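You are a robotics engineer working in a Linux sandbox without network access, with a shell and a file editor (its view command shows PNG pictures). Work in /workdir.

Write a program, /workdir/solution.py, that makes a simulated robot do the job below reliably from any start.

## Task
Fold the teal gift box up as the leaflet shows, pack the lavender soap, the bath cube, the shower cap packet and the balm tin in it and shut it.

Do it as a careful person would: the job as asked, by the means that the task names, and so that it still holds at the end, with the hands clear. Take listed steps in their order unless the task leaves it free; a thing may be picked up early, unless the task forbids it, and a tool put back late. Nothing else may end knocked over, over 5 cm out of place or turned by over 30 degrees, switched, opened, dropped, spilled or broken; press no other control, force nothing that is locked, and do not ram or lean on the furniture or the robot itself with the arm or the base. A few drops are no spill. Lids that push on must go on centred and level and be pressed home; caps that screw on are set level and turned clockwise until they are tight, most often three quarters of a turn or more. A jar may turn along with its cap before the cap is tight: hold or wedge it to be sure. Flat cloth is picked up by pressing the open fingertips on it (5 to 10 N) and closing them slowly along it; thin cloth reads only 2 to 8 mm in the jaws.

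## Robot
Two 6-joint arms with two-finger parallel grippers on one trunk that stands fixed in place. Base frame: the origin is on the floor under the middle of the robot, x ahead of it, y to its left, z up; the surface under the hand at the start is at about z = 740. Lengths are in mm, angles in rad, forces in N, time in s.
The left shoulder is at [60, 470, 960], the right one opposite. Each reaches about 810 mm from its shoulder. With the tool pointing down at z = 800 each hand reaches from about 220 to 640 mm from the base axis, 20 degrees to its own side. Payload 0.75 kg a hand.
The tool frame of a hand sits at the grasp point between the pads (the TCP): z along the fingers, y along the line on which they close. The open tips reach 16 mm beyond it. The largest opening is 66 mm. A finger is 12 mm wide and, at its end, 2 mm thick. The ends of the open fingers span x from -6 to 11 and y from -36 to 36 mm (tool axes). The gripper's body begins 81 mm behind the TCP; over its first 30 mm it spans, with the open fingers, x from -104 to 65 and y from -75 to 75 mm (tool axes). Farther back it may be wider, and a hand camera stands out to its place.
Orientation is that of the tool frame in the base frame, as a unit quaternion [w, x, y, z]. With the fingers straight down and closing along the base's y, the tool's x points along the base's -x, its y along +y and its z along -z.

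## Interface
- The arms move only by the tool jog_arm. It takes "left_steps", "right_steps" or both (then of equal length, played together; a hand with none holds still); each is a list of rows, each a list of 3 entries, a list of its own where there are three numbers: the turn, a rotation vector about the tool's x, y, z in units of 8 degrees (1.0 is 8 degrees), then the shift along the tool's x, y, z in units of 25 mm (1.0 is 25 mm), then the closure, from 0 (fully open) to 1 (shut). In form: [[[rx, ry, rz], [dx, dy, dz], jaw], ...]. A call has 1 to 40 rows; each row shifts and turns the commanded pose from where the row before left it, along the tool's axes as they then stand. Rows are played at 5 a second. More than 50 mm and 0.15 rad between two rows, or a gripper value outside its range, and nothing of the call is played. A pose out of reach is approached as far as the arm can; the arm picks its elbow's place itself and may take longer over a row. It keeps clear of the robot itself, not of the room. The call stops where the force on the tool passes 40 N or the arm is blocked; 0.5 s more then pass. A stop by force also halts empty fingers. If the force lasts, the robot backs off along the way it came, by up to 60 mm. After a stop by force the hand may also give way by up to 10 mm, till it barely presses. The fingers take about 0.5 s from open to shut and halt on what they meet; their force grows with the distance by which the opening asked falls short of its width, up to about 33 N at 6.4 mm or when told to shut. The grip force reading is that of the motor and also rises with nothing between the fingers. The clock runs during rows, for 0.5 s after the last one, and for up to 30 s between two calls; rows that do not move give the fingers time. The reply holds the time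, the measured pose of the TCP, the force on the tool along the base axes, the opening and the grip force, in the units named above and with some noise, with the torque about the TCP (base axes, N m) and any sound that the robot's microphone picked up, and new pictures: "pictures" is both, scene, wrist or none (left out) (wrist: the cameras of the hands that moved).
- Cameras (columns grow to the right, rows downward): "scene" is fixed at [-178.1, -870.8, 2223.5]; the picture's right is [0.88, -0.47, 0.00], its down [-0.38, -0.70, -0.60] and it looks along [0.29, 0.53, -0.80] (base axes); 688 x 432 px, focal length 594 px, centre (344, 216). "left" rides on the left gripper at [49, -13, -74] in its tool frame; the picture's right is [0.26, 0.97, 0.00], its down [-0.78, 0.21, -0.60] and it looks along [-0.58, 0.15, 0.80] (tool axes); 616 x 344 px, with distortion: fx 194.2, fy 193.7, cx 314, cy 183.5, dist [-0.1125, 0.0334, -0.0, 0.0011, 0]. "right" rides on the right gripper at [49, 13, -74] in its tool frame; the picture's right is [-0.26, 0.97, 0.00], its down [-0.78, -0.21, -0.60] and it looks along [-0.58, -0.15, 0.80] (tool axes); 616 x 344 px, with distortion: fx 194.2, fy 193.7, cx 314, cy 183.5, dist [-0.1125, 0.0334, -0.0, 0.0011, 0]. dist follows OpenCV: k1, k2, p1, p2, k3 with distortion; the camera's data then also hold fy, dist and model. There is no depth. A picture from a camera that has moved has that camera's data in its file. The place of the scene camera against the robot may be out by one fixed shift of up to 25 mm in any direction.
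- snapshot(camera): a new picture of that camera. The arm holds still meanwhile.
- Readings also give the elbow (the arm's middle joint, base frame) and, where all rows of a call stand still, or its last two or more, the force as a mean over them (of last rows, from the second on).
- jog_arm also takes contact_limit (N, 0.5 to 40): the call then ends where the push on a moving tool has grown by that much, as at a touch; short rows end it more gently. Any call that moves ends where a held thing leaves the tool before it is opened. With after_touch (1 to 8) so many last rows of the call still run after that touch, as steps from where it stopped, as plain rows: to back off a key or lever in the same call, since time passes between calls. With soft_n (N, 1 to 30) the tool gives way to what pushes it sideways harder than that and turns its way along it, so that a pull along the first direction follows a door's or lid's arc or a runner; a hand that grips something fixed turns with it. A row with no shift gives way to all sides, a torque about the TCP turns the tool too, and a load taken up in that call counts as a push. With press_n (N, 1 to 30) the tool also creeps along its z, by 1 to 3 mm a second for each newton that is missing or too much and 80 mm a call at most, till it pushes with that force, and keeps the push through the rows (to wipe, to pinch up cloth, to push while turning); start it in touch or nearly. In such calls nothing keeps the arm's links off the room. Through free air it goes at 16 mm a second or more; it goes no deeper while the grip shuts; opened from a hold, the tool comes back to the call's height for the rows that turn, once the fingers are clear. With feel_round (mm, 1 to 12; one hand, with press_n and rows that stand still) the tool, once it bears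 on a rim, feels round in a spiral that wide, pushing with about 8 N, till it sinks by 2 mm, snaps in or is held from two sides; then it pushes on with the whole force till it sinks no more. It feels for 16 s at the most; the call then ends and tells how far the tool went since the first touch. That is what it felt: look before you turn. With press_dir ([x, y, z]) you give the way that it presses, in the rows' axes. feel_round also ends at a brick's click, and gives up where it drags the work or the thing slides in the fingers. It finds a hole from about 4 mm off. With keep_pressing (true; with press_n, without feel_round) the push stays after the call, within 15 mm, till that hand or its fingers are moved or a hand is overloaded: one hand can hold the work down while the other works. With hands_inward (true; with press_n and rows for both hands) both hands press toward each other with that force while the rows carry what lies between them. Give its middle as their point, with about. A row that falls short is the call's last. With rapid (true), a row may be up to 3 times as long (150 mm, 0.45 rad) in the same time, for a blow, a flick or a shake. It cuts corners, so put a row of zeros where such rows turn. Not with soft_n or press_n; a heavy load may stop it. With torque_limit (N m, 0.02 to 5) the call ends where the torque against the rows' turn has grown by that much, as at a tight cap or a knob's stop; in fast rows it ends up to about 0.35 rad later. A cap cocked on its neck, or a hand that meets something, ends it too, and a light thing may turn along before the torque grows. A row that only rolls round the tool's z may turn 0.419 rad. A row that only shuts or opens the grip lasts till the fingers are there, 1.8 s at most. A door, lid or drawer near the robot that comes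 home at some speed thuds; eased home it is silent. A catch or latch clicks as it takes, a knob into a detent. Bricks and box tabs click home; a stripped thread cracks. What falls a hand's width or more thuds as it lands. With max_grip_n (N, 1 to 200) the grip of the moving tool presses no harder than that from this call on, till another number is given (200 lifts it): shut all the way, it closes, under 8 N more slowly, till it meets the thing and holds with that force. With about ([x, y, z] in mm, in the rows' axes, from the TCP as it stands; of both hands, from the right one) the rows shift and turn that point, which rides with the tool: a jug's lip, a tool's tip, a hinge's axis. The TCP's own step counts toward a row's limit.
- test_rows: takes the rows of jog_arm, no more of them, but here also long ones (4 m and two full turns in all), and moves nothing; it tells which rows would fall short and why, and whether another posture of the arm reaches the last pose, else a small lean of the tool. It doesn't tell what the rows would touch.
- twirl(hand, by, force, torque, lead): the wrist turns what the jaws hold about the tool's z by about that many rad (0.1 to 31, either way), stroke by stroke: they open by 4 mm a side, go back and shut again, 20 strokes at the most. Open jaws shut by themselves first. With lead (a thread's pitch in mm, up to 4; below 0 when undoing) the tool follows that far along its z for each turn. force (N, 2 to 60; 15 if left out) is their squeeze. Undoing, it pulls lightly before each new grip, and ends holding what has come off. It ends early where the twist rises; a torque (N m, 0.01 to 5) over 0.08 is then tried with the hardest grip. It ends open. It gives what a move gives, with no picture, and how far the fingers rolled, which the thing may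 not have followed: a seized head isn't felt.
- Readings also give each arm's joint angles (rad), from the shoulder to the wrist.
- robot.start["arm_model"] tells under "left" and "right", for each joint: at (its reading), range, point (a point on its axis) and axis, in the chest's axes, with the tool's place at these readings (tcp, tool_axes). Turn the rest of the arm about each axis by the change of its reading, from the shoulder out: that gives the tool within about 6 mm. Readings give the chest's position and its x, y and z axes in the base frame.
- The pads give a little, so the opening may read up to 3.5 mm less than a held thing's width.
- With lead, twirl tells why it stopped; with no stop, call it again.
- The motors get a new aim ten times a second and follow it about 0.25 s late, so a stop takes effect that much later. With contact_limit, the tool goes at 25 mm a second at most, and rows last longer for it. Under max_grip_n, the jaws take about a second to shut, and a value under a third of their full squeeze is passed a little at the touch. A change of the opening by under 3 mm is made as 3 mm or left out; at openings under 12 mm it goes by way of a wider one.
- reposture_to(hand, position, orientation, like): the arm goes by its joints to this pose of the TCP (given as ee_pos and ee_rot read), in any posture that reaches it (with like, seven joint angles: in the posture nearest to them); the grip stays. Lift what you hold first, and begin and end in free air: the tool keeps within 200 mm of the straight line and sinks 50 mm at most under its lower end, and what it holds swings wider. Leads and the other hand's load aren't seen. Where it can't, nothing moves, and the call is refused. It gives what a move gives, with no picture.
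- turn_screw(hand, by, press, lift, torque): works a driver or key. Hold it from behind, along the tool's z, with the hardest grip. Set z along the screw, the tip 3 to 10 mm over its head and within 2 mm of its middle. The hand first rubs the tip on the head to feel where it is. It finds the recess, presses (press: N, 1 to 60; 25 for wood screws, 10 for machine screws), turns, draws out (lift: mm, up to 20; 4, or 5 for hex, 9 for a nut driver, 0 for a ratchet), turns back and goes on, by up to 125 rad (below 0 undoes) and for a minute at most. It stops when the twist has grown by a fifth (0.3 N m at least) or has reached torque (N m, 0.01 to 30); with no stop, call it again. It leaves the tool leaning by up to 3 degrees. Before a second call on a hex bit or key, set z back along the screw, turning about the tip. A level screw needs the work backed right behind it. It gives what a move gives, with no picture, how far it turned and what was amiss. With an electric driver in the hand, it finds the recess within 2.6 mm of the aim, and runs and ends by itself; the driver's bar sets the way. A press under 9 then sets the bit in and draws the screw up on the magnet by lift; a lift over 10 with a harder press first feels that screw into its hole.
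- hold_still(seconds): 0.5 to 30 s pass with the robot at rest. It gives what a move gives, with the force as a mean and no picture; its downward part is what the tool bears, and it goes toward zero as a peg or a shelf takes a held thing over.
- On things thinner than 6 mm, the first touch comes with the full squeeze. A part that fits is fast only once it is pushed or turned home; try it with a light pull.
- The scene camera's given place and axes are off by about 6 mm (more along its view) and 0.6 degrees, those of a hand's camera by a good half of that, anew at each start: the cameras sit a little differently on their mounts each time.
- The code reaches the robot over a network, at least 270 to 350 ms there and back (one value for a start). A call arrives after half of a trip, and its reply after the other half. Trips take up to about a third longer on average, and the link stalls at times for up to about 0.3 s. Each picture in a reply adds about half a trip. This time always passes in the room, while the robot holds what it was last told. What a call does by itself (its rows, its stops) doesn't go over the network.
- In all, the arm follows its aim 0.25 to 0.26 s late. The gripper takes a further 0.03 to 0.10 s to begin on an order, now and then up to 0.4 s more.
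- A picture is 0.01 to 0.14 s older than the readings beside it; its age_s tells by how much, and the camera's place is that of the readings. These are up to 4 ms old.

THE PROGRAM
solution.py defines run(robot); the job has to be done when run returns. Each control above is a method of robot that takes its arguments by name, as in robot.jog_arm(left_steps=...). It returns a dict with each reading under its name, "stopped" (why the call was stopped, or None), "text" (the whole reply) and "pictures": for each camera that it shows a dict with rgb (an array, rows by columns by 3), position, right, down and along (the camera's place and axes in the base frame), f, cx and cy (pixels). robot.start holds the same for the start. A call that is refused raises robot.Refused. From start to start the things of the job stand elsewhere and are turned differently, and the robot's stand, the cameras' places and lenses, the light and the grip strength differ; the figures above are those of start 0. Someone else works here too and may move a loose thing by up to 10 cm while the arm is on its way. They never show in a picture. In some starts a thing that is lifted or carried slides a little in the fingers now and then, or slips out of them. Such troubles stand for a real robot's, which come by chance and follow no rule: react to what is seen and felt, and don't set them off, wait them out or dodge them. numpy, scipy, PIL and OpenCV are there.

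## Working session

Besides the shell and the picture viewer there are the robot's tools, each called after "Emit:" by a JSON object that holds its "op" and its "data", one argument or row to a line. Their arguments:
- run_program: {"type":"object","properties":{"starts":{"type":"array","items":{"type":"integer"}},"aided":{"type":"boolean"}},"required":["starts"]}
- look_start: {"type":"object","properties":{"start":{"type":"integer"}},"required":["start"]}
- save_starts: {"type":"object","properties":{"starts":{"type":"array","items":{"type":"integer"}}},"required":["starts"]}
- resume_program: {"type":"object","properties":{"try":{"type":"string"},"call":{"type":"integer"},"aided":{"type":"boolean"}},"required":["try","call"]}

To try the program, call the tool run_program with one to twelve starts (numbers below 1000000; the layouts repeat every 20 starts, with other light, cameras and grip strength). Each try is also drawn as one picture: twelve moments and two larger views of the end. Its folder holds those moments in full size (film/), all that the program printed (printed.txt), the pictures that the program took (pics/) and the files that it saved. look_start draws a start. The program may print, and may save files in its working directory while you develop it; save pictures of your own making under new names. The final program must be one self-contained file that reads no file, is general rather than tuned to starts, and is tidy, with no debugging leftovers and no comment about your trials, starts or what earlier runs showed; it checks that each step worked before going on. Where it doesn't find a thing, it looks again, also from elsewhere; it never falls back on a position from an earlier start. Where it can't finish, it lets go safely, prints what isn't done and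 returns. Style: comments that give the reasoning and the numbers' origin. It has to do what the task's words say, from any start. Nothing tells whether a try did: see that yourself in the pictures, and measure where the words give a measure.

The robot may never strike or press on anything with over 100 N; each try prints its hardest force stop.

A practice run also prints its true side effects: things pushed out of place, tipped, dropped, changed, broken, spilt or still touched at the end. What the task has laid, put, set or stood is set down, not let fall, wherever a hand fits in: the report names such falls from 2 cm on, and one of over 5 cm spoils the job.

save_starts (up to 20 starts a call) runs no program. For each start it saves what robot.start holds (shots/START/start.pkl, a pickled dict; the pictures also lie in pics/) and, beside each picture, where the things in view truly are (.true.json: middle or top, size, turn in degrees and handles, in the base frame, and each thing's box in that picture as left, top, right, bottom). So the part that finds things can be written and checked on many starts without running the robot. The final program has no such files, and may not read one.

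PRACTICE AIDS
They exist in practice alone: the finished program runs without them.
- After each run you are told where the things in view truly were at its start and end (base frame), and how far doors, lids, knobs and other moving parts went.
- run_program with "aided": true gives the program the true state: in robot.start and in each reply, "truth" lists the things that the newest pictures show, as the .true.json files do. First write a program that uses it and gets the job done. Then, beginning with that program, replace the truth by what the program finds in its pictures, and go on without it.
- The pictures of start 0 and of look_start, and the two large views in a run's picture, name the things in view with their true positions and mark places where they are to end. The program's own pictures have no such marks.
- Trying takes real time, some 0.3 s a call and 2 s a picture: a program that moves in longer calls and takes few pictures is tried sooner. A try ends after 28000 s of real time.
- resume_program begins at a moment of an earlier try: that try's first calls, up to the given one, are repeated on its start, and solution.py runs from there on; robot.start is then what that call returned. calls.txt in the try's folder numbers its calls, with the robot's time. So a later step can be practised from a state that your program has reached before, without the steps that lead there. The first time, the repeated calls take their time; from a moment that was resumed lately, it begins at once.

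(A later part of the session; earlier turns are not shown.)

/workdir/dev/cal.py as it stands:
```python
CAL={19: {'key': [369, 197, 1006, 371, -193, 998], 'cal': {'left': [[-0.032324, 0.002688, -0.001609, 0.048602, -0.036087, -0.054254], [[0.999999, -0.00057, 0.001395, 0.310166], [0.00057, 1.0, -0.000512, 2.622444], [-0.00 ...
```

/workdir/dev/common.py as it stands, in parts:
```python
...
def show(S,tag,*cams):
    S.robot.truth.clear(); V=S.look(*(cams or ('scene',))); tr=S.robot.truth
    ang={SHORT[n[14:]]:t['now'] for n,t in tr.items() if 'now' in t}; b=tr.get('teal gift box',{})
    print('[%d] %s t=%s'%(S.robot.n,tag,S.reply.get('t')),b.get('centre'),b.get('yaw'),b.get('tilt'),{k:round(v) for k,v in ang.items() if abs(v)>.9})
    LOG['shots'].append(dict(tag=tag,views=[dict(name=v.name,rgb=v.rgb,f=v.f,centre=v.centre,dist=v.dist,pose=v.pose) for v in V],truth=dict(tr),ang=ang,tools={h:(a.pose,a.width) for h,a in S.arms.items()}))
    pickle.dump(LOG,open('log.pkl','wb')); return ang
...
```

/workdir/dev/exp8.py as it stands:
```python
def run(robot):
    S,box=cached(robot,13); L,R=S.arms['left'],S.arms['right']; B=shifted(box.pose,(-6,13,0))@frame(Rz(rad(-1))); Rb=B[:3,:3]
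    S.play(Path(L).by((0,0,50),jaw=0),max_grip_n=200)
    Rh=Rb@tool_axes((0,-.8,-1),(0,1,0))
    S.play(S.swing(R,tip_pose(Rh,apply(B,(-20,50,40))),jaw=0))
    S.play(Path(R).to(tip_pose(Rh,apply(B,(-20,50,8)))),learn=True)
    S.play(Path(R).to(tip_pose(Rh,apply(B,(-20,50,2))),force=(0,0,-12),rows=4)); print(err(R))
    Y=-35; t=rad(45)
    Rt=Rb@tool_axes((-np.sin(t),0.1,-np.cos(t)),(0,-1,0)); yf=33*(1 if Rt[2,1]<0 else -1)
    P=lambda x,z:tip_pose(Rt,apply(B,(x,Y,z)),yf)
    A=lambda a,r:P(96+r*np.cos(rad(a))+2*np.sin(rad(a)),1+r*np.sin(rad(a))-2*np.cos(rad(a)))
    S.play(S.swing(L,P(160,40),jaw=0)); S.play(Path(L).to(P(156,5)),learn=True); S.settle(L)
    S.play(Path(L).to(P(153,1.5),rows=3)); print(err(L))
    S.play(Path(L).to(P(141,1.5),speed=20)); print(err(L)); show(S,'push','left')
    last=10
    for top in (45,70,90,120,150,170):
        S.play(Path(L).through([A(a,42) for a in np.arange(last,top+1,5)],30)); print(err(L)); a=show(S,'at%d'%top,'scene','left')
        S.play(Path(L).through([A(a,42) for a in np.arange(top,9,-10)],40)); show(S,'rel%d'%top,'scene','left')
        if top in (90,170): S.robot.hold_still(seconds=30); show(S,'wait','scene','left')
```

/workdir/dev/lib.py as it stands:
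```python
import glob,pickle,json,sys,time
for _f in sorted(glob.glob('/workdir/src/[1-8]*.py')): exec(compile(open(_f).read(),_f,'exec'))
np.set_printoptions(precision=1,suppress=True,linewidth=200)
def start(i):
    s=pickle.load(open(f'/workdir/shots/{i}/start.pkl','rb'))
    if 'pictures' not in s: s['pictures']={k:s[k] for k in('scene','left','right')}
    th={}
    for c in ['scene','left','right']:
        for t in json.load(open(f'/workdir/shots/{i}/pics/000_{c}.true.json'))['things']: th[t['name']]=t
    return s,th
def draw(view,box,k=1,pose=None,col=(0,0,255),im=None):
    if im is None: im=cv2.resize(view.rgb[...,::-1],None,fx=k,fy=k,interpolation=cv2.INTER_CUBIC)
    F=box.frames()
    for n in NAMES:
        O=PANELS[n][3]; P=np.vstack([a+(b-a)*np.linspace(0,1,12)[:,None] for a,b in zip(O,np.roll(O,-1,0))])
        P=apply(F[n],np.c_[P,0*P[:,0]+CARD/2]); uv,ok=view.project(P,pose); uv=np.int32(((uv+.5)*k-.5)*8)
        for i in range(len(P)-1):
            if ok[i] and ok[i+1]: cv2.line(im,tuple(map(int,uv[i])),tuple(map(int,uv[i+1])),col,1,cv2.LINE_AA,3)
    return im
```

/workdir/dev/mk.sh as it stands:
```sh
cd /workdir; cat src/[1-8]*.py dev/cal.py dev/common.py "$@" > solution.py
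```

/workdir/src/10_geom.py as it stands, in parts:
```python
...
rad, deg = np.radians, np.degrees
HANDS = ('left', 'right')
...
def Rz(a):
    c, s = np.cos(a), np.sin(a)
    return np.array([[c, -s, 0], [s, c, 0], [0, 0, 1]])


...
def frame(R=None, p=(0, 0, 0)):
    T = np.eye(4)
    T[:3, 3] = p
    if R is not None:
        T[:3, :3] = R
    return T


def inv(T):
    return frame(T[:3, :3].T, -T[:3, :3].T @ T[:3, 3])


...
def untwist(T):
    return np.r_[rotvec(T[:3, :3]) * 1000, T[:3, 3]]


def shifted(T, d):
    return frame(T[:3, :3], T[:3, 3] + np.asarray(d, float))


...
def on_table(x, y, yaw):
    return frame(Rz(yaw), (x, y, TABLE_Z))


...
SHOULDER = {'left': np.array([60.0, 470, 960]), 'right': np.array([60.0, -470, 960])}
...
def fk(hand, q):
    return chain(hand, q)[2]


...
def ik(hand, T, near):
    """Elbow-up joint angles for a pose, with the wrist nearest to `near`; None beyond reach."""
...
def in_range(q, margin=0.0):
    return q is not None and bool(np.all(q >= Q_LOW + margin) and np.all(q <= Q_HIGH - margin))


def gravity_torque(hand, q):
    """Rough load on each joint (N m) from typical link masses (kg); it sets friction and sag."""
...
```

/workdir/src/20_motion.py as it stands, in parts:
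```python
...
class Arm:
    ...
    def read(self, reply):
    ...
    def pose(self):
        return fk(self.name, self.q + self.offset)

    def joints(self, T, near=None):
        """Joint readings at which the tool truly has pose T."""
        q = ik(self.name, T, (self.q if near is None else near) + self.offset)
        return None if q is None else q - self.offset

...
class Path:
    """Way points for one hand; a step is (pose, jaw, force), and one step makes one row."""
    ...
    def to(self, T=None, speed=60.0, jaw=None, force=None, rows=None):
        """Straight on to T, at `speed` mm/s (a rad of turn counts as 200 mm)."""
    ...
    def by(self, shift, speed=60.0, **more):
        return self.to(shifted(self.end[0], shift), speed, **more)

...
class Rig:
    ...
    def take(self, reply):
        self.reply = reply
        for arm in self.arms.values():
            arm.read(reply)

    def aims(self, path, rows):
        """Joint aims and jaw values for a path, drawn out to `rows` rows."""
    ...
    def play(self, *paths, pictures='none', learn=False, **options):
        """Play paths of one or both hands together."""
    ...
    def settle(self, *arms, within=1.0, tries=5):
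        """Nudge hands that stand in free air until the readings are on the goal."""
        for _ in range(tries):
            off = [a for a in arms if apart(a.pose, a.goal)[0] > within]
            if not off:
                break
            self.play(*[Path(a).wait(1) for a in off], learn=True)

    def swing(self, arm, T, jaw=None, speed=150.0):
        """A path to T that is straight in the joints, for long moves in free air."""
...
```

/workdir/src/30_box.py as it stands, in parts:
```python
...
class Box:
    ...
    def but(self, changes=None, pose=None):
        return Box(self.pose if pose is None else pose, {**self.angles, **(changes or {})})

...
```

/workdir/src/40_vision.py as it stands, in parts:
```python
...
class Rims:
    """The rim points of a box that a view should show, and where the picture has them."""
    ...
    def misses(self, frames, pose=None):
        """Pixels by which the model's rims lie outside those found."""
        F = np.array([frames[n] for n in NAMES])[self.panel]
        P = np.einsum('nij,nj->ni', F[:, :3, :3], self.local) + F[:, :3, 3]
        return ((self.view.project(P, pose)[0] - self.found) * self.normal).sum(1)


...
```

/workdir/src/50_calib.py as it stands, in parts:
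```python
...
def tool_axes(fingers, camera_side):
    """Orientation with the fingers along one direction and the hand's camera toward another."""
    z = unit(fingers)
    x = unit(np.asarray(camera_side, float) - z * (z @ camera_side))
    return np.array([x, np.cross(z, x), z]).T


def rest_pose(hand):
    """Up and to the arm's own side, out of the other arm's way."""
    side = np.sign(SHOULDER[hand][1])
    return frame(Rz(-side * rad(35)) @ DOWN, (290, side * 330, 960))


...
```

Emit:
{"op": "resume_program", "data": {
  "try": "012_start13",
  "call": 26,
  "aided": true
}}

```text
start 13: the program ran to its end; ended at 216 s after 58 calls; force stops 0; side effects: guest box is still touched; picture: runs/013_start13/film.png
truly, at the start (base frame, mm): teal gift box middle [472.0, 1.0, 741.0], turned 175.0 degrees; lavender soap middle [483.0, 269.0, 751.0], turned -26.0 degrees; teal gift box inside top [472.0, 0.0, 742.0], turned 175.0 degrees; bath cube middle [317.0, -373.0, 752.0], turned 131.0 degrees; shower cap packet middle [415.0, -399.0, 749.0], turned -119.0 degrees; balm tin middle [401.0, 378.0, 750.0], turned 128.0 degrees; teal gift box right front ear middle [361.0, 118.0, 741.0], turned to -0.0 degrees (shut 90.0, open 0.0); teal gift box right side middle [351.0, 12.0, 741.0], turned to 0.0 degrees (shut 90.0, open 0.0); teal gift box front wall middle [482.0, 106.0, 741.0], turned to -0.0 degrees (shut 90.0, open 0.0); teal gift box right lid wing middle [341.0, -199.0, 741.0], turned to 0.0 degrees (shut 90.0, open 0.0); teal gift box wall top middle [484.0, 135.0, 741.0], turned to -0.0 degrees (shut 90.0, open 0.0); teal gift box lid middle [453.0, -206.0, 741.0], turned to 0.0 degrees (shut 90.0, open 0.0); teal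 gift box inner wall middle [487.0, 162.0, 741.0], turned to -0.0 degrees (shut 90.0, open 0.0); teal gift box right back ear middle [342.0, -93.0, 741.0], turned to 0.0 degrees (shut 90.0, open 0.0); teal gift box back wall middle [463.0, -104.0, 741.0], turned to -0.0 degrees (shut 90.0, open 0.0); teal gift box lid flap middle [445.0, -303.0, 741.0], turned to 0.0 degrees (shut 90.0, open 0.0)
truly, at the end (base frame, mm): teal gift box middle [478.0, 4.0, 741.0], turned 174.0 degrees; lavender soap middle [483.0, 269.0, 751.0], turned -26.0 degrees; teal gift box inside top [478.0, 3.0, 742.0], turned 174.0 degrees; bath cube middle [317.0, -373.0, 752.0], turned 131.0 degrees; shower cap packet middle [415.0, -399.0, 749.0], turned -119.0 degrees; balm tin middle [401.0, 378.0, 750.0], turned 128.0 degrees; teal gift box back wall middle [467.0, -101.0, 741.0], turned to 0.1 degrees (shut 90.0, open 0.0); teal gift box right side middle [357.0, 17.0, 744.0], turned to 6.9 degrees (shut 90.0, open 0.0); teal gift box right front ear middle [368.0, 123.0, 744.0], turned to -0.3 degrees (shut 90.0, open 0.0); teal gift box left back ear middle [589.0, -113.0, 741.0], turned to 0.1 degrees (shut 90.0, open 0.0); teal gift box left side middle [600.0, -9.0, 741.0], turned to 0.1 degrees (shut 90.0, open 0.0); teal gift box right back ear middle [347.0, -88.0, 744.0], turned to 0.4 degrees (shut 90.0, open 0.0); teal gift box lid middle [457.0, -203.0, 741.0], turned to -0.1 degrees (shut 90.0, open 0.0); teal gift box front wall middle [489.0, 109.0, 741.0], turned to 0.0 degrees (shut 90.0, open 0.0); teal gift box wall top middle [492.0, 137.0, 741.0], turned to -0.1 degrees (shut 90.0, open 0.0); teal gift box inner wall middle [495.0, 165.0, 741.0], turned to -0.0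 degrees (shut 90.0, open 0.0)
truly, parts that move: teal gift box right front ear turns from 90 (shut) to 0 (open) degrees: -0 at the start, -0.3 to -0 on the way, -0.3 at the end; teal gift box right side turns from 90 (shut) to 0 (open) degrees: 0 at the start, 0 to 25.3 on the way, 6.9 at the end; teal gift box front wall turns from 90 (shut) to 0 (open) degrees: -0 at the start, -0 to 0.1 on the way, 0 at the end; teal gift box right lid wing turns from 90 (shut) to 0 (open) degrees: 0 at the start, 0 to 0.2 on the way, 0.2 at the end; teal gift box wall top turns from 90 (shut) to 0 (open) degrees: -0 at the start, -0.1 to -0 on the way, -0.1 at the end; teal gift box lid turns from 90 (shut) to 0 (open) degrees: 0 at the start, -0.1 to 0 on the way, -0.1 at the end; teal gift box inner wall turns from 90 (shut) to 0 (open) degrees: -0 at the start, -0 to -0 on the way, -0 at the end; teal gift box right back ear turns from 90 (shut) to 0 (open) degrees: 0 at the start, 0 to 0.5 on the way, 0.4 at the end
right err [-0.6 -1.3  2.9] F [ 3.9  6.4 11. ]
left err [-0.4 -1.6  2.4] F [-1.4  2.2  0.5]
left err [ 0.1 -2.1  2.8] F [-0.4  0.6 -1.3]
[16] push t=83.1 [479.0, 5.0, 741.0] 174.0 0 {'side+': 7}
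left err [-0.6 -1.5  0.9] F [-0.4 -0.8 -2.1]
[19] at45 t=86.8 [479.0, 5.0, 741.0] 174.0 0 {'side+': 7}
[22] rel45 t=90.1 [479.0, 5.0, 741.0] 174.0 0 {'side+': 7}
left err [ 0.6 -3.5  3.2] F [ 2.4 -4.4 -1.3]
[25] at70 t=95.2 [479.0, 5.0, 741.0] 174.0 0 {'side+': 7}
[28] rel70 t=99.2 [479.0, 5.0, 741.0] 174.0 0 {'side+': 7}
left err [ 0.2 -0.3  2.3] F [-0.4  1.1 -0.7]
[31] at90 t=105.0 [479.0, 5.0, 741.0] 174.0 0 {'side+': 7}
[34] rel90 t=109.4 [478.0, 5.0, 741.0] 174.0 0 {'side+': 7}
[37] wait t=109.4 [478.0, 5.0, 741.0] 174.0 0 {'side+': 7}
left err [ 1.2 -1.2  3.8] F [ 1.6 -1.8 -0.3]
[40] at120 t=148.5 [478.0, 5.0, 741.0] 174.0 0 {'side+': 7}
[43] rel120 t=153.4 [478.0, 5.0, 741.0] 174.0 0 {'side+': 7}
left err [ 0.3 -2.   3.4] F [ 1.3 -2.  -1.6]
[46] at150 t=161.8 [478.0, 4.0, 741.0] 174.0 0 {'side+': 7}
[49] rel150 t=167.3 [478.0, 4.0, 741.0] 174.0 0 {'side+': 7}
left err [-0.1 -1.6  3.6] F [-1.5  1.8 -0.7]
[52] at170 t=176.4 [478.0, 4.0, 741.0] 174.0 0 {'side+': 7}
[55] rel170 t=182.4 [478.0, 4.0, 741.0] 174.0 0 {'side+': 7}
[58] wait t=182.4 [478.0, 4.0, 741.0] 174.0 0 {'side+': 7}
```

```bash
cd /workdir && python3 - <<'E'
s=open('dev/exp8.py').read()
s=s.replace("S.settle(L)","S.settle(L,within=.7,tries=10)").replace("P(153,1.5),rows=3)","P(155,0),force=(0,0,-1),rows=3)").replace("P(141,1.5),speed=20)","P(140,0),speed=20)").replace("    last=10\n","    last=10\n    S.play(Path(L).to(A(10,42),force=(0,0,0),speed=20))\n")
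open('dev/exp8.py','w').write(s)
E
sh dev/mk.sh dev/exp8.py
```

```text
(no output)
```

Emit:
{"op": "resume_program", "data": {
  "try": "012_start13",
  "call": 26,
  "aided": true
}}

```text
start 13: the program ran to its end; ended at 226 s after 64 calls; force stops 0; side effects: guest box is still touched; picture: runs/014_start13/film.png
truly, at the start (base frame, mm): teal gift box middle [472.0, 1.0, 741.0], turned 175.0 degrees; lavender soap middle [483.0, 269.0, 751.0], turned -26.0 degrees; teal gift box inside top [472.0, 0.0, 742.0], turned 175.0 degrees; bath cube middle [317.0, -373.0, 752.0], turned 131.0 degrees; shower cap packet middle [415.0, -399.0, 749.0], turned -119.0 degrees; balm tin middle [401.0, 378.0, 750.0], turned 128.0 degrees; teal gift box right front ear middle [361.0, 118.0, 741.0], turned to -0.0 degrees (shut 90.0, open 0.0); teal gift box right side middle [351.0, 12.0, 741.0], turned to 0.0 degrees (shut 90.0, open 0.0); teal gift box front wall middle [482.0, 106.0, 741.0], turned to -0.0 degrees (shut 90.0, open 0.0); teal gift box right lid wing middle [341.0, -199.0, 741.0], turned to 0.0 degrees (shut 90.0, open 0.0); teal gift box wall top middle [484.0, 135.0, 741.0], turned to -0.0 degrees (shut 90.0, open 0.0); teal gift box lid middle [453.0, -206.0, 741.0], turned to 0.0 degrees (shut 90.0, open 0.0); teal gift box inner wall middle [487.0, 162.0, 741.0], turned to -0.0 degrees (shut 90.0, open 0.0); teal gift box right back ear middle [342.0, -93.0, 741.0], turned to 0.0 degrees (shut 90.0, open 0.0); teal gift box back wall middle [463.0, -104.0, 741.0], turned to -0.0 degrees (shut 90.0, open 0.0); teal gift box lid flap middle [445.0, -303.0, 741.0], turned to 0.0 degrees (shut 90.0, open 0.0)
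truly, at the end (base frame, mm): teal gift box middle [478.0, 4.0, 741.0], turned 174.0 degrees; lavender soap middle [483.0, 269.0, 751.0], turned -26.0 degrees; teal gift box inside top [478.0, 2.0, 742.0], turned 174.0 degrees; bath cube middle [317.0, -373.0, 752.0], turned 131.0 degrees; shower cap packet middle [415.0, -399.0, 749.0], turned -119.0 degrees; balm tin middle [401.0, 378.0, 750.0], turned 128.0 degrees; teal gift box back wall middle [467.0, -101.0, 741.0], turned to 0.1 degrees (shut 90.0, open 0.0); teal gift box right side middle [357.0, 16.0, 744.0], turned to 6.9 degrees (shut 90.0, open 0.0); teal gift box right front ear middle [368.0, 122.0, 744.0], turned to -0.3 degrees (shut 90.0, open 0.0); teal gift box left back ear middle [588.0, -113.0, 741.0], turned to 0.1 degrees (shut 90.0, open 0.0); teal gift box left side middle [600.0, -9.0, 741.0], turned to 0.1 degrees (shut 90.0, open 0.0); teal gift box right back ear middle [347.0, -88.0, 744.0], turned to 0.4 degrees (shut 90.0, open 0.0); teal gift box lid middle [457.0, -203.0, 741.0], turned to -0.1 degrees (shut 90.0, open 0.0); teal gift box front wall middle [489.0, 109.0, 741.0], turned to 0.0 degrees (shut 90.0, open 0.0); teal gift box wall top middle [492.0, 137.0, 741.0], turned to -0.1 degrees (shut 90.0, open 0.0); teal gift box inner wall middle [495.0, 165.0, 741.0], turned to -0.0 degrees (shut 90.0, open 0.0)
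truly, parts that move: teal gift box right front ear turns from 90 (shut) to 0 (open) degrees: -0 at the start, -0.3 to -0 on the way, -0.3 at the end; teal gift box right side turns from 90 (shut) to 0 (open) degrees: 0 at the start, 0 to 7.2 on the way, 6.9 at the end; teal gift box front wall turns from 90 (shut) to 0 (open) degrees: -0 at the start, -0 to 0.1 on the way, 0 at the end; teal gift box right lid wing turns from 90 (shut) to 0 (open) degrees: 0 at the start, 0 to 0.2 on the way, 0.2 at the end; teal gift box wall top turns from 90 (shut) to 0 (open) degrees: -0 at the start, -0.1 to -0 on the way, -0.1 at the end; teal gift box lid turns from 90 (shut) to 0 (open) degrees: 0 at the start, -0.1 to 0 on the way, -0.1 at the end; teal gift box inner wall turns from 90 (shut) to 0 (open) degrees: -0 at the start, -0 to -0 on the way, -0 at the end; teal gift box right back ear turns from 90 (shut) to 0 (open) degrees: 0 at the start, 0 to 0.5 on the way, 0.4 at the end
right err [-0.  -1.1  2.9] F [ 0.9  5.  12.7]
left err [-1.  -0.9  1.9] F [ 0.2  2.2 -0.1]
left err [-0.8 -2.   2.2] F [ 0.6 -5.2 -0.3]
[21] push t=91.2 [478.0, 5.0, 741.0] 174.0 0 {'side+': 7}
left err [-0.9 -2.6  1.7] F [ 0.4 -5.2 -2.7]
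[25] at45 t=96.7 [478.0, 5.0, 741.0] 174.0 0 {'side+': 7}
[28] rel45 t=100.0 [478.0, 5.0, 741.0] 174.0 0 {'side+': 7}
left err [-1.9 -2.1  1.2] F [ 0.3 -2.2 -2.3]
[31] at70 t=105.1 [478.0, 5.0, 741.0] 174.0 0 {'side+': 7}
[34] rel70 t=109.0 [478.0, 5.0, 741.0] 174.0 0 {'side+': 7}
left err [-2.3  0.2  0.2] F [-2.8  5.8 -0.9]
[37] at90 t=114.9 [478.0, 5.0, 741.0] 174.0 0 {'side+': 7}
[40] rel90 t=119.2 [478.0, 4.0, 741.0] 174.0 0 {'side+': 7}
[43] wait t=119.2 [478.0, 4.0, 741.0] 174.0 0 {'side+': 7}
left err [-1.2 -1.8  3.2] F [ 1.3 -3.4 -0.7]
[46] at120 t=158.2 [478.0, 4.0, 741.0] 174.0 0 {'side+': 7}
[49] rel120 t=163.2 [478.0, 4.0, 741.0] 174.0 0 {'side+': 7}
left err [-1.8 -1.4  1.5] F [-0.8  1.5 -0.9]
[52] at150 t=171.7 [478.0, 4.0, 741.0] 174.0 0 {'side+': 7}
[55] rel150 t=177.2 [478.0, 4.0, 741.0] 174.0 0 {'side+': 7}
left err [-0.9 -1.   2.7] F [ 0.9 -3.6 -1.7]
[58] at170 t=186.4 [478.0, 4.0, 741.0] 174.0 0 {'side+': 7}
[61] rel170 t=192.4 [478.0, 4.0, 741.0] 174.0 0 {'side+': 7}
[64] wait t=192.4 [478.0, 4.0, 741.0] 174.0 0 {'side+': 7}
```

```bash
cd /workdir && cat >> src/40_vision.py <<'E'


def fit_box(views, box, loose, slide=10.0, reaches=(10, 6, 3, 3)):
    """The box as the pictures show it, starting from a guess.

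    `loose` gives the doubt (degrees) of each crease that may have moved, `slide` that of the box's place (mm).
    Returns the box and the doubts that remain, as (x, y, turn, creases...)."""
    names = list(loose)
    spread = np.r_[slide, slide, slide * 5, [loose[n] for n in names]]

    def varied(x):
        return box.but({n: box.angles[n] + d for n, d in zip(names, x[3:])},
                       box.pose @ frame(Rz(x[2] / 1000), (x[0], x[1], 0)))

    x = np.zeros(len(spread))
    for reach in reaches:
        rims = [Rims(view, varied(x), reach if view.name != 'scene' else max(reach / 2, 2.5)) for view in views]

        def errors(x):
            frames = varied(x).frames()
            return np.concatenate([r.misses(frames) for r in rims] + [x / spread * reach / 3])

        fit = least_squares(errors, x, loss='cauchy', f_scale=reach / 4, x_scale=spread, max_nfev=8)
        x = fit.x
    return varied(x), np.sqrt(np.diag(np.linalg.inv(fit.jac.T @ fit.jac + np.diag(1e-3 / spread ** 2))))
E
cat >> dev/common.py <<'E'
def tpose(tr):
    b=tr['teal gift box']; return on_table(b['centre'][0],b['centre'][1],rad(b['yaw']))
TRUE0={13:(472,1,175),0:(371,22,-149),7:(369,-27,-26),19:(440,63,-177)}
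def aided_box(S,box,st,tag='fit',cams=('scene','left','right')):
    ang=show(S,tag,*cams); x,y,w=TRUE0[st]
    M=np.array(CAL[st]['box'])@inv(on_table(x,y,rad(w)))
    g=box.but(ang,M@tpose(S.robot.truth)); b,sd=fit_box(S.lastV,g,{},4.)
    print('   fit-truth',untwist(inv(g.pose)@b.pose)[2:5],sd); return b
E
sed -i "s/V=S.look(\*(cams or ('scene',))); tr=/V=S.lastV=S.look(*(cams or ('scene',))); tr=/" dev/common.py
python3 - <<'E'
s=open('dev/exp8.py').read()
s=s.replace("B=shifted(box.pose,(-6,13,0))@frame(Rz(rad(-1))); Rb=B[:3,:3]\n    S.play(Path(L).by((0,0,50),jaw=0),max_grip_n=200)","\n    S.play(Path(L).by((0,0,90),jaw=0),max_grip_n=200); box=aided_box(S,box,13); B=box.pose; Rb=B[:3,:3]")
open('dev/exp8.py','w').write(s)
E
sh dev/mk.sh dev/exp8.py
```

```text
(no output)
```

Emit:
{"op": "resume_program", "data": {
  "try": "012_start13",
  "call": 26,
  "aided": true
}}

```text
start 13: the program ran to its end; ended at 228 s after 67 calls; force stops 0; side effects: guest box is still touched; picture: runs/015_start13/film.png
truly, at the start (base frame, mm): teal gift box middle [472.0, 1.0, 741.0], turned 175.0 degrees; lavender soap middle [483.0, 269.0, 751.0], turned -26.0 degrees; teal gift box inside top [472.0, 0.0, 742.0], turned 175.0 degrees; bath cube middle [317.0, -373.0, 752.0], turned 131.0 degrees; shower cap packet middle [415.0, -399.0, 749.0], turned -119.0 degrees; balm tin middle [401.0, 378.0, 750.0], turned 128.0 degrees; teal gift box right front ear middle [361.0, 118.0, 741.0], turned to -0.0 degrees (shut 90.0, open 0.0); teal gift box right side middle [351.0, 12.0, 741.0], turned to 0.0 degrees (shut 90.0, open 0.0); teal gift box front wall middle [482.0, 106.0, 741.0], turned to -0.0 degrees (shut 90.0, open 0.0);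 teal gift box right lid wing middle [341.0, -199.0, 741.0], turned to 0.0 degrees (shut 90.0, open 0.0); teal gift box wall top middle [484.0, 135.0, 741.0], turned to -0.0 degrees (shut 90.0, open 0.0); teal gift box lid middle [453.0, -206.0, 741.0], turned to 0.0 degrees (shut 90.0, open 0.0); teal gift box inner wall middle [487.0, 162.0, 741.0], turned to -0.0 degrees (shut 90.0, open 0.0); teal gift box right back ear middle [342.0, -93.0, 741.0], turned to 0.0 degrees (shut 90.0, open 0.0); teal gift box back wall middle [463.0, -104.0, 741.0], turned to -0.0 degrees (shut 90.0, open 0.0); teal gift box lid flap middle [445.0, -303.0, 741.0], turned to 0.0 degrees (shut 90.0, open 0.0)
truly, at the end (base frame, mm): teal gift box middle [480.0, 2.0, 741.0], turned 173.0 degrees; lavender soap middle [483.0, 269.0, 751.0], turned -26.0 degrees; teal gift box inside top [479.0, 1.0, 742.0], turned 173.0 degrees; bath cube middle [317.0, -373.0, 752.0], turned 131.0 degrees; shower cap packet middle [415.0, -399.0, 749.0], turned -119.0 degrees; balm tin middle [401.0, 378.0, 750.0], turned 128.0 degrees; teal gift box right side middle [383.0, 14.0, 767.0], turned to 87.9 degrees (shut 90.0, open 0.0); teal gift box back wall middle [467.0, -103.0, 741.0], turned to 0.1 degrees (shut 90.0, open 0.0); teal gift box right front ear middle [386.0, 119.0, 766.0], turned to -20.3 degrees (shut 90.0, open 0.0); teal gift box left back ear middle [588.0, -116.0, 741.0], turned to 0.2 degrees (shut 90.0, open 0.0); teal gift box left side middle [601.0, -12.0, 741.0], turned to 0.4 degrees (shut 90.0, open 0.0); teal gift box right back ear middle [361.0, -88.0, 766.0], turned to -20.4 degrees (shut 90.0, open 0.0); teal gift box lid middle [455.0, -204.0, 741.0], turned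 to -0.1 degrees (shut 90.0, open 0.0); teal gift box front wall middle [492.0, 107.0, 741.0], turned to 0.2 degrees (shut 90.0, open 0.0); teal gift box wall top middle [496.0, 135.0, 741.0], turned to -0.1 degrees (shut 90.0, open 0.0); teal gift box left lid wing middle [567.0, -221.0, 741.0], turned to -0.0 degrees (shut 90.0, open 0.0)
truly, parts that move: teal gift box right front ear turns from 90 (shut) to 0 (open) degrees: -0 at the start, -44.5 to -0 on the way, -20.3 at the end; teal gift box right side turns from 90 (shut) to 0 (open) degrees: 0 at the start, 0 to 153.9 on the way, 87.9 at the end; teal gift box front wall turns from 90 (shut) to 0 (open) degrees: -0 at the start, -0 to 0.2 on the way, 0.2 at the end; teal gift box right lid wing turns from 90 (shut) to 0 (open) degrees: 0 at the start, 0 to 0.3 on the way, 0.3 at the end; teal gift box wall top turns from 90 (shut) to 0 (open) degrees: -0 at the start, -0.1 to -0 on the way, -0.1 at the end; teal gift box lid turns from 90 (shut) to 0 (open) degrees: 0 at the start, -0.2 to 0 on the way, -0.1 at the end; teal gift box inner wall turns from 90 (shut) to 0 (open) degrees: -0 at the start, -0.1 to -0 on the way, -0.1 at the end; teal gift box right back ear turns from 90 (shut) to 0 (open) degrees: 0 at the start, -44.5 to 0.5 on the way, -20.4 at the end
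[6] fit t=51.2 [478.0, 7.0, 741.0] 174.0 0 {'side+': 7}
   fit-truth [-3.1  0.3  0.3] [0.1 0.3 1.1]
right err [ 0.  -1.6  2.8] F [ 2.   5.6 12.4]
left err [ 0.4 -0.8  2.3] F [-0.4 -0.7  0.6]
left err [-1.9 -3.4  2.8] F [ 1.5 -5.4 -1.2]
[24] push t=93.8 [477.0, 5.0, 741.0] 174.0 0 {'side+': 10}
left err [-2.5  0.5 -3.7] F [ 0.3 -4.8 -4.8]
[28] at45 t=99.4 [477.0, 5.0, 741.0] 174.0 0 {'side+': 39}
[31] rel45 t=102.7 [477.0, 5.0, 741.0] 174.0 0 {'side+': 21}
left err [-3.4 -1.8 -2.5] F [ 0.5 -6.5 -3.7]
[34] at70 t=107.8 [478.0, 5.0, 741.0] 174.0 0 {'side+': 64}
[37] rel70 t=111.7 [478.0, 5.0, 741.0] 174.0 0 {'side+': 32}
left err [-3.4 -1.1  0.5] F [-1.3  2.   0.3]
[40] at90 t=117.7 [478.0, 5.0, 741.0] 174.0 0 {'side+': 85}
[43] rel90 t=122.1 [478.0, 5.0, 741.0] 174.0 0 {'side+': 45}
[46] wait t=122.1 [478.0, 5.0, 741.0] 174.0 0 {'side+': 44}
left err [-3.4 -2.6  2. ] F [-0.2 -3.1 -1.2]
[49] at120 t=161.1 [478.0, 4.0, 741.0] 174.0 0 {'side+': 114}
[52] rel120 t=166.0 [478.0, 4.0, 741.0] 174.0 0 {'side+': 62}
left err [-2.9 -3.3  4.5] F [-3.3  1.9  2.8]
[55] at150 t=174.3 [478.0, 4.0, 741.0] 174.0 0 {'side+': 142, 'ear_f+': -9, 'ear_b+': -9}
[58] rel150 t=179.9 [478.0, 4.0, 741.0] 174.0 0 {'side+': 78}
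left err [-2.2 -4.  11.1] F [-3.8  3.2  5.9]
[61] at170 t=189.0 [480.0, 2.0, 741.0] 173.0 0 {'side+': 154, 'ear_f+': -44, 'ear_b+': -44}
[64] rel170 t=194.9 [480.0, 2.0, 741.0] 173.0 0 {'side+': 88, 'ear_f+': -20, 'ear_b+': -20}
[67] wait t=194.9 [480.0, 2.0, 741.0] 173.0 0 {'side+': 88, 'ear_f+': -20, 'ear_b+': -20}
```

```bash
cd /workdir
cat > dev/exp9.py <<'E'
def run(robot):
    S=Rig(robot); rng=np.random.default_rng(1); data=[]
    for h,a in S.arms.items():
        T=rest_pose(h); qq=Rotation.from_matrix(T[:3,:3]).as_quat()
        r=robot.reposture_to(hand=h,position=T[:3,3].tolist(),orientation=[qq[3],*qq[:3]]); S.take(r)
        a.aim=a.joints(T); a.goal=T; print(h,r['t'],(a.q-a.aim)*1000,a.pose[:3,3]-T[:3,3])
    print(r['text'][:300])
    def pick(h):
        s=np.sign(SHOULDER[h][1])
        while 1:
            p=np.array([rng.uniform(320,500),s*rng.uniform(150,260),rng.uniform(830,900)])
            f=np.array([rng.uniform(-.5,.6),-s*rng.uniform(-.1,.8),-1]); sp=rng.uniform(-3,3)
            T=frame(tool_axes(f,(np.cos(sp),np.sin(sp),0)),p); q=ik(h,T,np.array([0,0,0,0,1.2,0]))
            if in_range(q,.15) and q[4]>.3 and abs(q[3])<1.4 and abs(q[5])<2.2: return T
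    def go(paths):
        plans=[S.aims(p,max(len(x.steps) for x in paths)) for p in paths]; q0=[p.arm.q for p in paths]
        S.play(*paths)
        for p,pl,q in zip(paths,plans,q0): data.append(dict(h=p.arm.name,q0=q,goal=pl[1],way=pl[2],aim=p.arm.aim,q=p.arm.q,T=p.arm.goal))
    for i in range(16):
        go([S.swing(a,pick(h)) for h,a in S.arms.items()])
        for k in range(4):
            try: go([Path(a).by(rng.normal(0,[10,3,10,5][k],3),speed=40) for a in S.arms.values()])
            except Failed as e: print(e)
    pickle.dump(data,open('log.pkl','wb'))
E
sh dev/mk.sh dev/exp9.py
```

```text
(no output)
```

Emit:
{"op": "run_program", "data": {
  "starts": [13,0],
  "aided": true
}}

```text
start 13: the program ran to its end; ended at 255 s after 86 calls; force stops 0; side effects: none; picture: runs/016_start13/film.png
truly, at the start (base frame, mm): teal gift box middle [472.0, 1.0, 741.0], turned 175.0 degrees; lavender soap middle [483.0, 269.0, 751.0], turned -26.0 degrees; teal gift box inside top [472.0, 0.0, 742.0], turned 175.0 degrees; bath cube middle [317.0, -373.0, 752.0], turned 131.0 degrees; shower cap packet middle [415.0, -399.0, 749.0], turned -119.0 degrees; balm tin middle [401.0, 378.0, 750.0], turned 128.0 degrees; teal gift box right front ear middle [361.0, 118.0, 741.0], turned to -0.0 degrees (shut 90.0, open 0.0); teal gift box right side middle [351.0, 12.0, 741.0], turned to 0.0 degrees (shut 90.0, open 0.0); teal gift box front wall middle [482.0, 106.0, 741.0], turned to -0.0 degrees (shut 90.0, open 0.0); teal gift box right lid wing middle [341.0, -199.0, 741.0], turned to 0.0 degrees (shut 90.0, open 0.0); teal gift box wall top middle [484.0, 135.0, 741.0], turned to -0.0 degrees (shut 90.0, open 0.0);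 teal gift box lid middle [453.0, -206.0, 741.0], turned to 0.0 degrees (shut 90.0, open 0.0); teal gift box inner wall middle [487.0, 162.0, 741.0], turned to -0.0 degrees (shut 90.0, open 0.0); teal gift box right back ear middle [342.0, -93.0, 741.0], turned to 0.0 degrees (shut 90.0, open 0.0); teal gift box back wall middle [463.0, -104.0, 741.0], turned to -0.0 degrees (shut 90.0, open 0.0); teal gift box lid flap middle [445.0, -303.0, 741.0], turned to 0.0 degrees (shut 90.0, open 0.0)
truly, at the end (base frame, mm): teal gift box middle [472.0, 1.0, 741.0], turned 175.0 degrees; lavender soap middle [483.0, 269.0, 751.0], turned -26.0 degrees; teal gift box inside top [472.0, 0.0, 742.0], turned 175.0 degrees; bath cube middle [317.0, -373.0, 752.0], turned 131.0 degrees; shower cap packet middle [415.0, -399.0, 749.0], turned -119.0 degrees; balm tin middle [401.0, 378.0, 750.0], turned 128.0 degrees; teal gift box inner wall middle [487.0, 162.0, 741.0], turned to -0.0 degrees (shut 90.0, open 0.0); teal gift box wall top middle [484.0, 135.0, 741.0], turned to -0.0 degrees (shut 90.0, open 0.0); teal gift box front wall middle [482.0, 106.0, 741.0], turned to -0.0 degrees (shut 90.0, open 0.0); teal gift box back wall middle [463.0, -104.0, 741.0], turned to -0.0 degrees (shut 90.0, open 0.0); teal gift box right front ear middle [361.0, 118.0, 741.0], turned to -0.0 degrees (shut 90.0, open 0.0); teal gift box lid middle [453.0, -206.0, 741.0], turned to 0.0 degrees (shut 90.0, open 0.0); teal gift box left lid wing middle [566.0, -220.0, 741.0], turned to 0.0 degrees (shut 90.0, open 0.0); teal gift box left back ear middle [584.0, -115.0, 741.0], turned to 0.0 degrees (shut 90.0, open 0.0); teal gift box right lid wing middle [341.0, -199.0, 741.0], turned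 to 0.0 degrees (shut 90.0, open 0.0); teal gift box right back ear middle [342.0, -93.0, 741.0], turned to 0.0 degrees (shut 90.0, open 0.0)
truly, parts that move: teal gift box right front ear turns from 90 (shut) to 0 (open) degrees: -0 at the start, -0 to -0 on the way, -0 at the end; teal gift box right side turns from 90 (shut) to 0 (open) degrees: 0 at the start, 0 to 0 on the way, 0 at the end; teal gift box front wall turns from 90 (shut) to 0 (open) degrees: -0 at the start, -0 to -0 on the way, -0 at the end; teal gift box right lid wing turns from 90 (shut) to 0 (open) degrees: 0 at the start, 0 to 0 on the way, 0 at the end; teal gift box wall top turns from 90 (shut) to 0 (open) degrees: -0 at the start, -0 to -0 on the way, -0 at the end; teal gift box lid turns from 90 (shut) to 0 (open) degrees: 0 at the start, 0 to 0 on the way, 0 at the end; teal gift box inner wall turns from 90 (shut) to 0 (open) degrees: -0 at the start, -0 to -0 on the way, -0 at the end; teal gift box right back ear turns from 90 (shut) to 0 (open) degrees: 0 at the start, 0 to 0 on the way, 0 at the end
left 1.9 [-0.3 30.3 -5.8 -1.4  6.2  1.9] [ 0.2 -0.5 -6.5]
right 3.8 [ 3.3 24.2 -2.6  0.1 -0.3  3.1] [ 0.2  1.2 -5.8]
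t: 3.8
left_ee_pos: [289.6, 330.0, 952.9]
left_ee_rot: [-0.016, 0.301, 0.954, 0.002]
left_ft_force: [7.0, -4.8, 0.9]
left_moment: [0.16, 0.14, 0.04]
left_width: 65.9
left_gripper_force: 0.2
left_joint angles: [0.546, -0.204, 0.0, 2.162, 0.002, 1.216, -0.068]
left_elbow: [58.0, 470.8, 1265.8]
right_e

start 0: the program ran to its end; ended at 258 s after 86 calls; force stops 0; side effects: none; picture: runs/016_start0/film.png
truly, at the start (base frame, mm): teal gift box middle [371.0, 22.0, 741.0], turned -149.0 degrees; lavender soap middle [511.0, 389.0, 751.0], turned -59.0 degrees; teal gift box inside top [371.0, 21.0, 742.0], turned -149.0 degrees; bath cube middle [369.0, -318.0, 752.0], turned 39.0 degrees; shower cap packet middle [520.0, -380.0, 749.0], turned -158.0 degrees; balm tin middle [269.0, 344.0, 750.0], turned 25.0 degrees; teal gift box left front ear middle [421.0, 176.0, 741.0], turned to -0.0 degrees (shut 90.0, open 0.0); teal gift box wall top middle [302.0, 138.0, 741.0], turned to -0.0 degrees (shut 90.0, open 0.0); teal gift box front wall middle [317.0, 113.0, 741.0], turned to -0.0 degrees (shut 90.0, open 0.0); teal gift box inner wall middle [288.0, 162.0, 741.0], turned to -0.0 degrees (shut 90.0, open 0.0); teal gift box right back ear middle [320.0, -130.0, 741.0], turned to 0.0 degrees (shut 90.0, open 0.0); teal gift box left side middle [476.0, 85.0, 741.0], turned to 0.0 degrees (shut 90.0, open 0.0); teal gift box back wall middle [425.0, -68.0, 741.0], turned to -0.0 degrees (shut 90.0, open 0.0); teal gift box right side middle [266.0, -40.0, 741.0], turned to 0.0 degrees (shut 90.0, open 0.0); teal gift box right lid wing middle [382.0, -217.0, 741.0], turned to 0.0 degrees (shut 90.0, open 0.0); teal gift box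 lid middle [477.0, -156.0, 741.0], turned to 0.0 degrees (shut 90.0, open 0.0)
truly, at the end (base frame, mm): teal gift box middle [371.0, 22.0, 741.0], turned -149.0 degrees; lavender soap middle [511.0, 389.0, 751.0], turned -59.0 degrees; teal gift box inside top [371.0, 21.0, 742.0], turned -149.0 degrees; bath cube middle [369.0, -318.0, 752.0], turned 39.0 degrees; shower cap packet middle [520.0, -380.0, 749.0], turned -158.0 degrees; balm tin middle [269.0, 344.0, 750.0], turned 25.0 degrees; teal gift box left front ear middle [421.0, 176.0, 741.0], turned to -0.0 degrees (shut 90.0, open 0.0); teal gift box left side middle [476.0, 85.0, 741.0], turned to 0.0 degrees (shut 90.0, open 0.0); teal gift box lid middle [477.0, -156.0, 741.0], turned to 0.0 degrees (shut 90.0, open 0.0); teal gift box back wall middle [425.0, -68.0, 741.0], turned to -0.0 degrees (shut 90.0, open 0.0); teal gift box right lid wing middle [382.0, -217.0, 741.0], turned to 0.0 degrees (shut 90.0, open 0.0); teal gift box lid flap middle [527.0, -240.0, 741.0], turned to 0.0 degrees (shut 90.0, open 0.0); teal gift box front wall middle [317.0, 113.0, 741.0], turned to -0.0 degrees (shut 90.0, open 0.0); teal gift box wall top middle [302.0, 138.0, 741.0], turned to -0.0 degrees (shut 90.0, open 0.0); teal gift box left lid wing middle [576.0, -102.0, 741.0], turned to 0.0 degrees (shut 90.0, open 0.0); teal gift box inner wall middle [288.0, 162.0, 741.0], turned to -0.0 degrees (shut 90.0, open 0.0)
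truly, parts that move: teal gift box left front ear turns from 90 (shut) to 0 (open) degrees: -0 at the start, -0 to -0 on the way, -0 at the end; teal gift box wall top turns from 90 (shut) to 0 (open) degrees: -0 at the start, -0 to -0 on the way, -0 at the end; teal gift box front wall turns from 90 (shut) to 0 (open) degrees: -0 at the start, -0 to -0 on the way, -0 at the end; teal gift box inner wall turns from 90 (shut) to 0 (open) degrees: -0 at the start, -0 to -0 on the way, -0 at the end; teal gift box right back ear turns from 90 (shut) to 0 (open) degrees: 0 at the start, 0 to 0 on the way, 0 at the end; teal gift box left side turns from 90 (shut) to 0 (open) degrees: 0 at the start, 0 to 0 on the way, 0 at the end; teal gift box back wall turns from 90 (shut) to 0 (open) degrees: -0 at the start, -0 to -0 on the way, -0 at the end; teal gift box right side turns from 90 (shut) to 0 (open) degrees: 0 at the start, 0 to 0 on the way, 0 at the end
left 1.7 [-2.  28.7 -5.7 -0.5  8.  -1.1] [-0.3 -0.6 -6.1]
right 3.8 [ 3.6 27.4 -3.9 -1.7  5.4  6.1] [-0.3  0.6 -6.3]
t: 3.8
left_ee_pos: [289.4, 329.9, 953.2]
left_ee_rot: [-0.016, 0.301, 0.954, 0.003]
left_ft_force: [5.7, -4.3, 1.1]
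left_moment: [0.17, 0.16, -0.01]
left_width: 66.1
left_gripper_force: 0.1
left_joint angles: [0.546, -0.206, 0.0, 2.162, 0.002, 1.218, -0.065]
left_elbow: [57.9, 471.9, 1266.0]
right_
```

```bash
cd /workdir && cat > dev/t13.py <<'E'
exec(open('/workdir/dev/lib.py').read())
np.set_printoptions(precision=2)
for st in (13,0):
  D=pickle.load(open(f'runs/016_start{st}/log.pkl','rb'))
  for h in HANDS:
    d=[x for x in D if x['h']==h]
    e=np.array([x['q']-x['aim'] for x in d])*1000; g=np.array([gravity_torque(h,x['goal']) for x in d]); mv=np.array([x['q']-x['q0'] for x in d])*1000; want=np.array([x['goal']-x['q0'] for x in d])*1000
    er=np.array([x['q']-x['goal'] for x in d])*1000
    pe=np.array([fk(h,x['q'])[:3,3]-x['T'][:3,3] for x in d])
    print(st,h,'pos err mean',pe.mean(0),'sd',pe.std(0))
    for j in range(6):
        k=np.abs(want[:,j])>4; s=np.sign(want[k,j]); A=np.c_[np.ones(k.sum()),g[k,j],s,s*np.abs(g[k,j])]
        if j==0: A=A[:,[0,2]]
        c=np.linalg.lstsq(A,er[k,j],rcond=None)[0]; r=er[k,j]-A@c
        big=np.abs(want[k,j])>60
        print('  j',j,'n',k.sum(),'g range',g[:,j].min().round(2),g[:,j].max().round(2),'coef',c,'res',r.std().round(2),'big',(r[big]*s[big]).mean().round(1),'still',er[~k,j].mean().round(1),er[~k,j].std().round(1))
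E
python3 dev/t13.py
```

```text
13 left pos err mean [-2.46  1.35 -7.11] sd [1.06 0.89 2.21]
  j 0 n 67 g range 0.0 0.0 coef [-0.07 -0.2 ] res 1.55 big 0.1 still -0.1 1.2
  j 1 n 73 g range 5.49 9.92 coef [15.95 -0.08 -2.22  0.19] res 4.05 big -0.7 still 6.5 7.6
  j 2 n 75 g range 2.44 3.87 coef [ 2.29  0.14  3.86 -0.94] res 3.96 big 1.0 still 0.3 1.5
  j 3 n 52 g range -0.14 0.59 coef [ 0.47  2.86  1.87 -1.74] res 4.21 big -0.7 still -0.2 2.3
  j 4 n 73 g range -0.41 0.4 coef [ 1.31 -0.95  0.58  5.9 ] res 2.58 big 0.1 still 1.2 2.6
  j 5 n 61 g range -0.13 0.08 coef [-1.27  3.21  0.89 -0.74] res 5.39 big -0.7 still 0.1 4.2
13 right pos err mean [-1.8  -1.92 -8.02] sd [1.28 0.82 2.31]
  j 0 n 68 g range 0.0 0.0 coef [-1.34 -0.21] res 1.96 big 0.0 still -0.7 1.2
  j 1 n 72 g range 5.33 10.09 coef [13.53  0.49 -3.67  0.47] res 3.63 big -0.4 still 12.0 6.7
  j 2 n 69 g range 3.1 4.09 coef [28.18 -7.38  1.35 -0.35] res 4.12 big -0.4 still 2.0 3.1
  j 3 n 50 g range -0.61 0.24 coef [-1.73  2.6   0.29 -4.4 ] res 5.12 big 1.0 still -0.6 3.2
  j 4 n 71 g range -0.36 0.49 coef [ 2.57  5.1   1.97 -1.06] res 3.57 big 0.9 still 3.3 2.6
  j 5 n 69 g range -0.09 0.11 coef [ 1.46 12.75  0.14  2.16] res 5.76 big -0.2 still 2.4 5.6
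0 left pos err mean [-1.8   1.51 -6.78] sd [1.03 0.95 2.45]
  j 0 n 66 g range 0.0 0.0 coef [ 1.12 -0.02] res 1.42 big -0.1 still 1.2 1.1
  j 1 n 71 g range 5.49 9.92 coef [16.77 -0.1  -6.79  0.89] res 3.85 big -0.9 still 6.8 4.9
  j 2 n 75 g range 2.44 3.87 coef [ 2.82 -0.48 -2.63  1.24] res 4.82 big 0.5 still 1.6 1.6
  j 3 n 56 g range -0.14 0.59 coef [-0.17  0.44 -0.1   2.66] res 5.51 big 0.1 still -0.6 2.3
  j 4 n 69 g range -0.41 0.4 coef [ 1.66 -4.54  1.07  2.04] res 2.84 big -0.5 still 0.2 2.0
  j 5 n 66 g range -0.13 0.08 coef [0.33 0.59 1.31 4.4 ] res 6.27 big 0.3 still 0.8 2.9
0 right pos err mean [-2.01 -2.1  -8.4 ] sd [1.02 1.04 2.1 ]
  j 0 n 67 g range 0.0 0.0 coef [-0.98 -0.89] res 1.97 big 0.6 still -1.2 1.8
  j 1 n 74 g range 5.33 10.09 coef [15.72  0.15 -1.24  0.09] res 3.1 big -0.4 still 13.6 9.6
  j 2 n 75 g range 3.1 4.09 coef [ 4.83 -0.59 -3.17  0.95] res 3.64 big -0.2 still 1.5 2.5
  j 3 n 52 g range -0.61 0.24 coef [-2.76 -1.09 -0.52 -0.94] res 4.05 big -1.0 still -0.2 1.9
  j 4 n 68 g range -0.36 0.49 coef [1.75 4.51 0.72 2.16] res 2.93 big 0.5 still 1.5 2.8
  j 5 n 68 g range -0.09 0.11 coef [ 2.47 20.27  1.37 -9.71] res 4.04 big 0.6 still 0.4 4.1
```

```bash
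cd /workdir && cat > dev/t13.py <<'E'
exec(open('/workdir/dev/lib.py').read())
np.set_printoptions(precision=0)
D=pickle.load(open(f'runs/016_start13/log.pkl','rb')); h='left'
d=[x for x in D if x['h']==h]
for i,x in enumerate(d[:35]):
    print(i%5,'want',(x['goal']-x['q0'])*1000,'err',(x['q']-x['goal'])*1000-[0,15.5,2,0,1.5,0])
E
python3 dev/t13.py
```

```text
0 want [ -56.  515. -346. -432. -190. -166.] err [-1. -6.  9. -0. -2. -3.]
1 want [ 44. -24.  57. -11. -32.  68.] err [-1.  6. -1.  0. -1.  2.]
2 want [  0.  -5.  -7.  -3. -10.   3.] err [ -0. -10.   1.  -1.   1.   5.]
3 want [-11.  -1.  30. -12. -39.   5.] err [ -1. -14.   2.   1.  -0.  -3.]
4 want [  4. -21.   7.   1.   6.   1.] err [ 1.  4.  3. -1. -0.  6.]
0 want [ -117.  -117.   193.  -365.  -591. -1754.] err [-1.  4.  0.  2.  1.  2.]
1 want [-23. -29. -21.  67.   5. -93.] err [ 2.  4.  4. -8. -1. 11.]
2 want [-12. -25.   8.  -0. -11.  -9.] err [-3.  6.  3. -1. -2.  2.]
3 want [ -1. -76.  45.  12.   2. -16.] err [-2.  3.  2.  2.  4.  2.]
4 want [ 17. -25.  -1.  -8.   4.  14.] err [ 3.  5.  0. -3. -1.  5.]
0 want [ 316.  368. -699.  337.  789.  312.] err [ 1. -1.  4.  2. -1.  0.]
1 want [  6.   9. -48.   2.  19.  -2.] err [-1. -7. 11.  1. -4. -1.]
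2 want [12. -2. -8. -3. -4. 16.] err [ -0. -13.   1.  -2.  -4.   7.]
3 want [-32. -25.  15.   2.  -5. -39.] err [ 1.  4.  3.  1. -4.  2.]
4 want [ -3. -11. -25.   1.  12.  -8.] err [-1. -5.  8.  1. -1.  1.]
0 want [-177.  -39.  191.  349. -248.   86.] err [-0. -0.  4.  2. -3.  1.]
1 want [  1. -44.  68.  -4. -44.   5.] err [-1.  2.  3.  2.  1.  0.]
2 want [  0.  -2. -35.  -2.  12.  -2.] err [ -1. -15.   6.   3.  -1.  -3.]
3 want [-14.  -1. -17.  -1.   8. -14.] err [  1. -14.   5.   2.  -3.   4.]
4 want [ -5.   7. -18.  -1.   5.  -8.] err [-1. -3.  4. -1. -2.  2.]
0 want [ 308. -176.  491. -903.  -41.  131.] err [ 1.  2.  4. -1. -3. -1.]
1 want [ 31. -61.  21.  28.  27.  -3.] err [-2.  0. -0.  2.  0. -6.]
2 want [  6. -14. -15.   7.   7.  -2.] err [-1. -2. -0. -2.  2. -2.]
3 want [  4. -20.  45. -24. -25.  46.] err [-3.  1.  4. -4. -5.  0.]
4 want [ -5. -34.  10.   1.   0.  -5.] err [ 1.  1.  2. -2. -2. -2.]
0 want [-460.   68. -268. 1620. -374. 3149.] err [ 2.  1. -4. -2. -0. -2.]
1 want [-14. -21.  62.  75. -39. -90.] err [-0.  3.  2.  3. -2. -3.]
2 want [-14. -14. -18. -11.  14.  -0.] err [ 2. -2.  5. -3. -2.  0.]
3 want [-37.  -9. -19.   4.  23. -29.] err [ 1. -6. -2.  2.  2.  1.]
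4 want [ 10.  29. -32.   3. -13.   3.] err [ 2. -0. -2. -3.  1. 11.]
0 want [  483.    97.  -245. -1384.   766. -2077.] err [-0.  4. -4.  0.  1. -0.]
1 want [-14.  22. -49.  -4.  -2. -15.] err [ 2.  0. -2.  1. -3. -4.]
2 want [ -8. -24.   5.  -2.   1.  -2.] err [-2.  4.  3. -4. -2. -3.]
3 want [ -2.  11. -50.   5.  11.  -9.] err [ 1. -4.  2. -1.  1. -5.]
4 want [ -7.   7. -11.  -4. -15.   8.] err [ 1. -6.  6. -1. -3. -1.]
```

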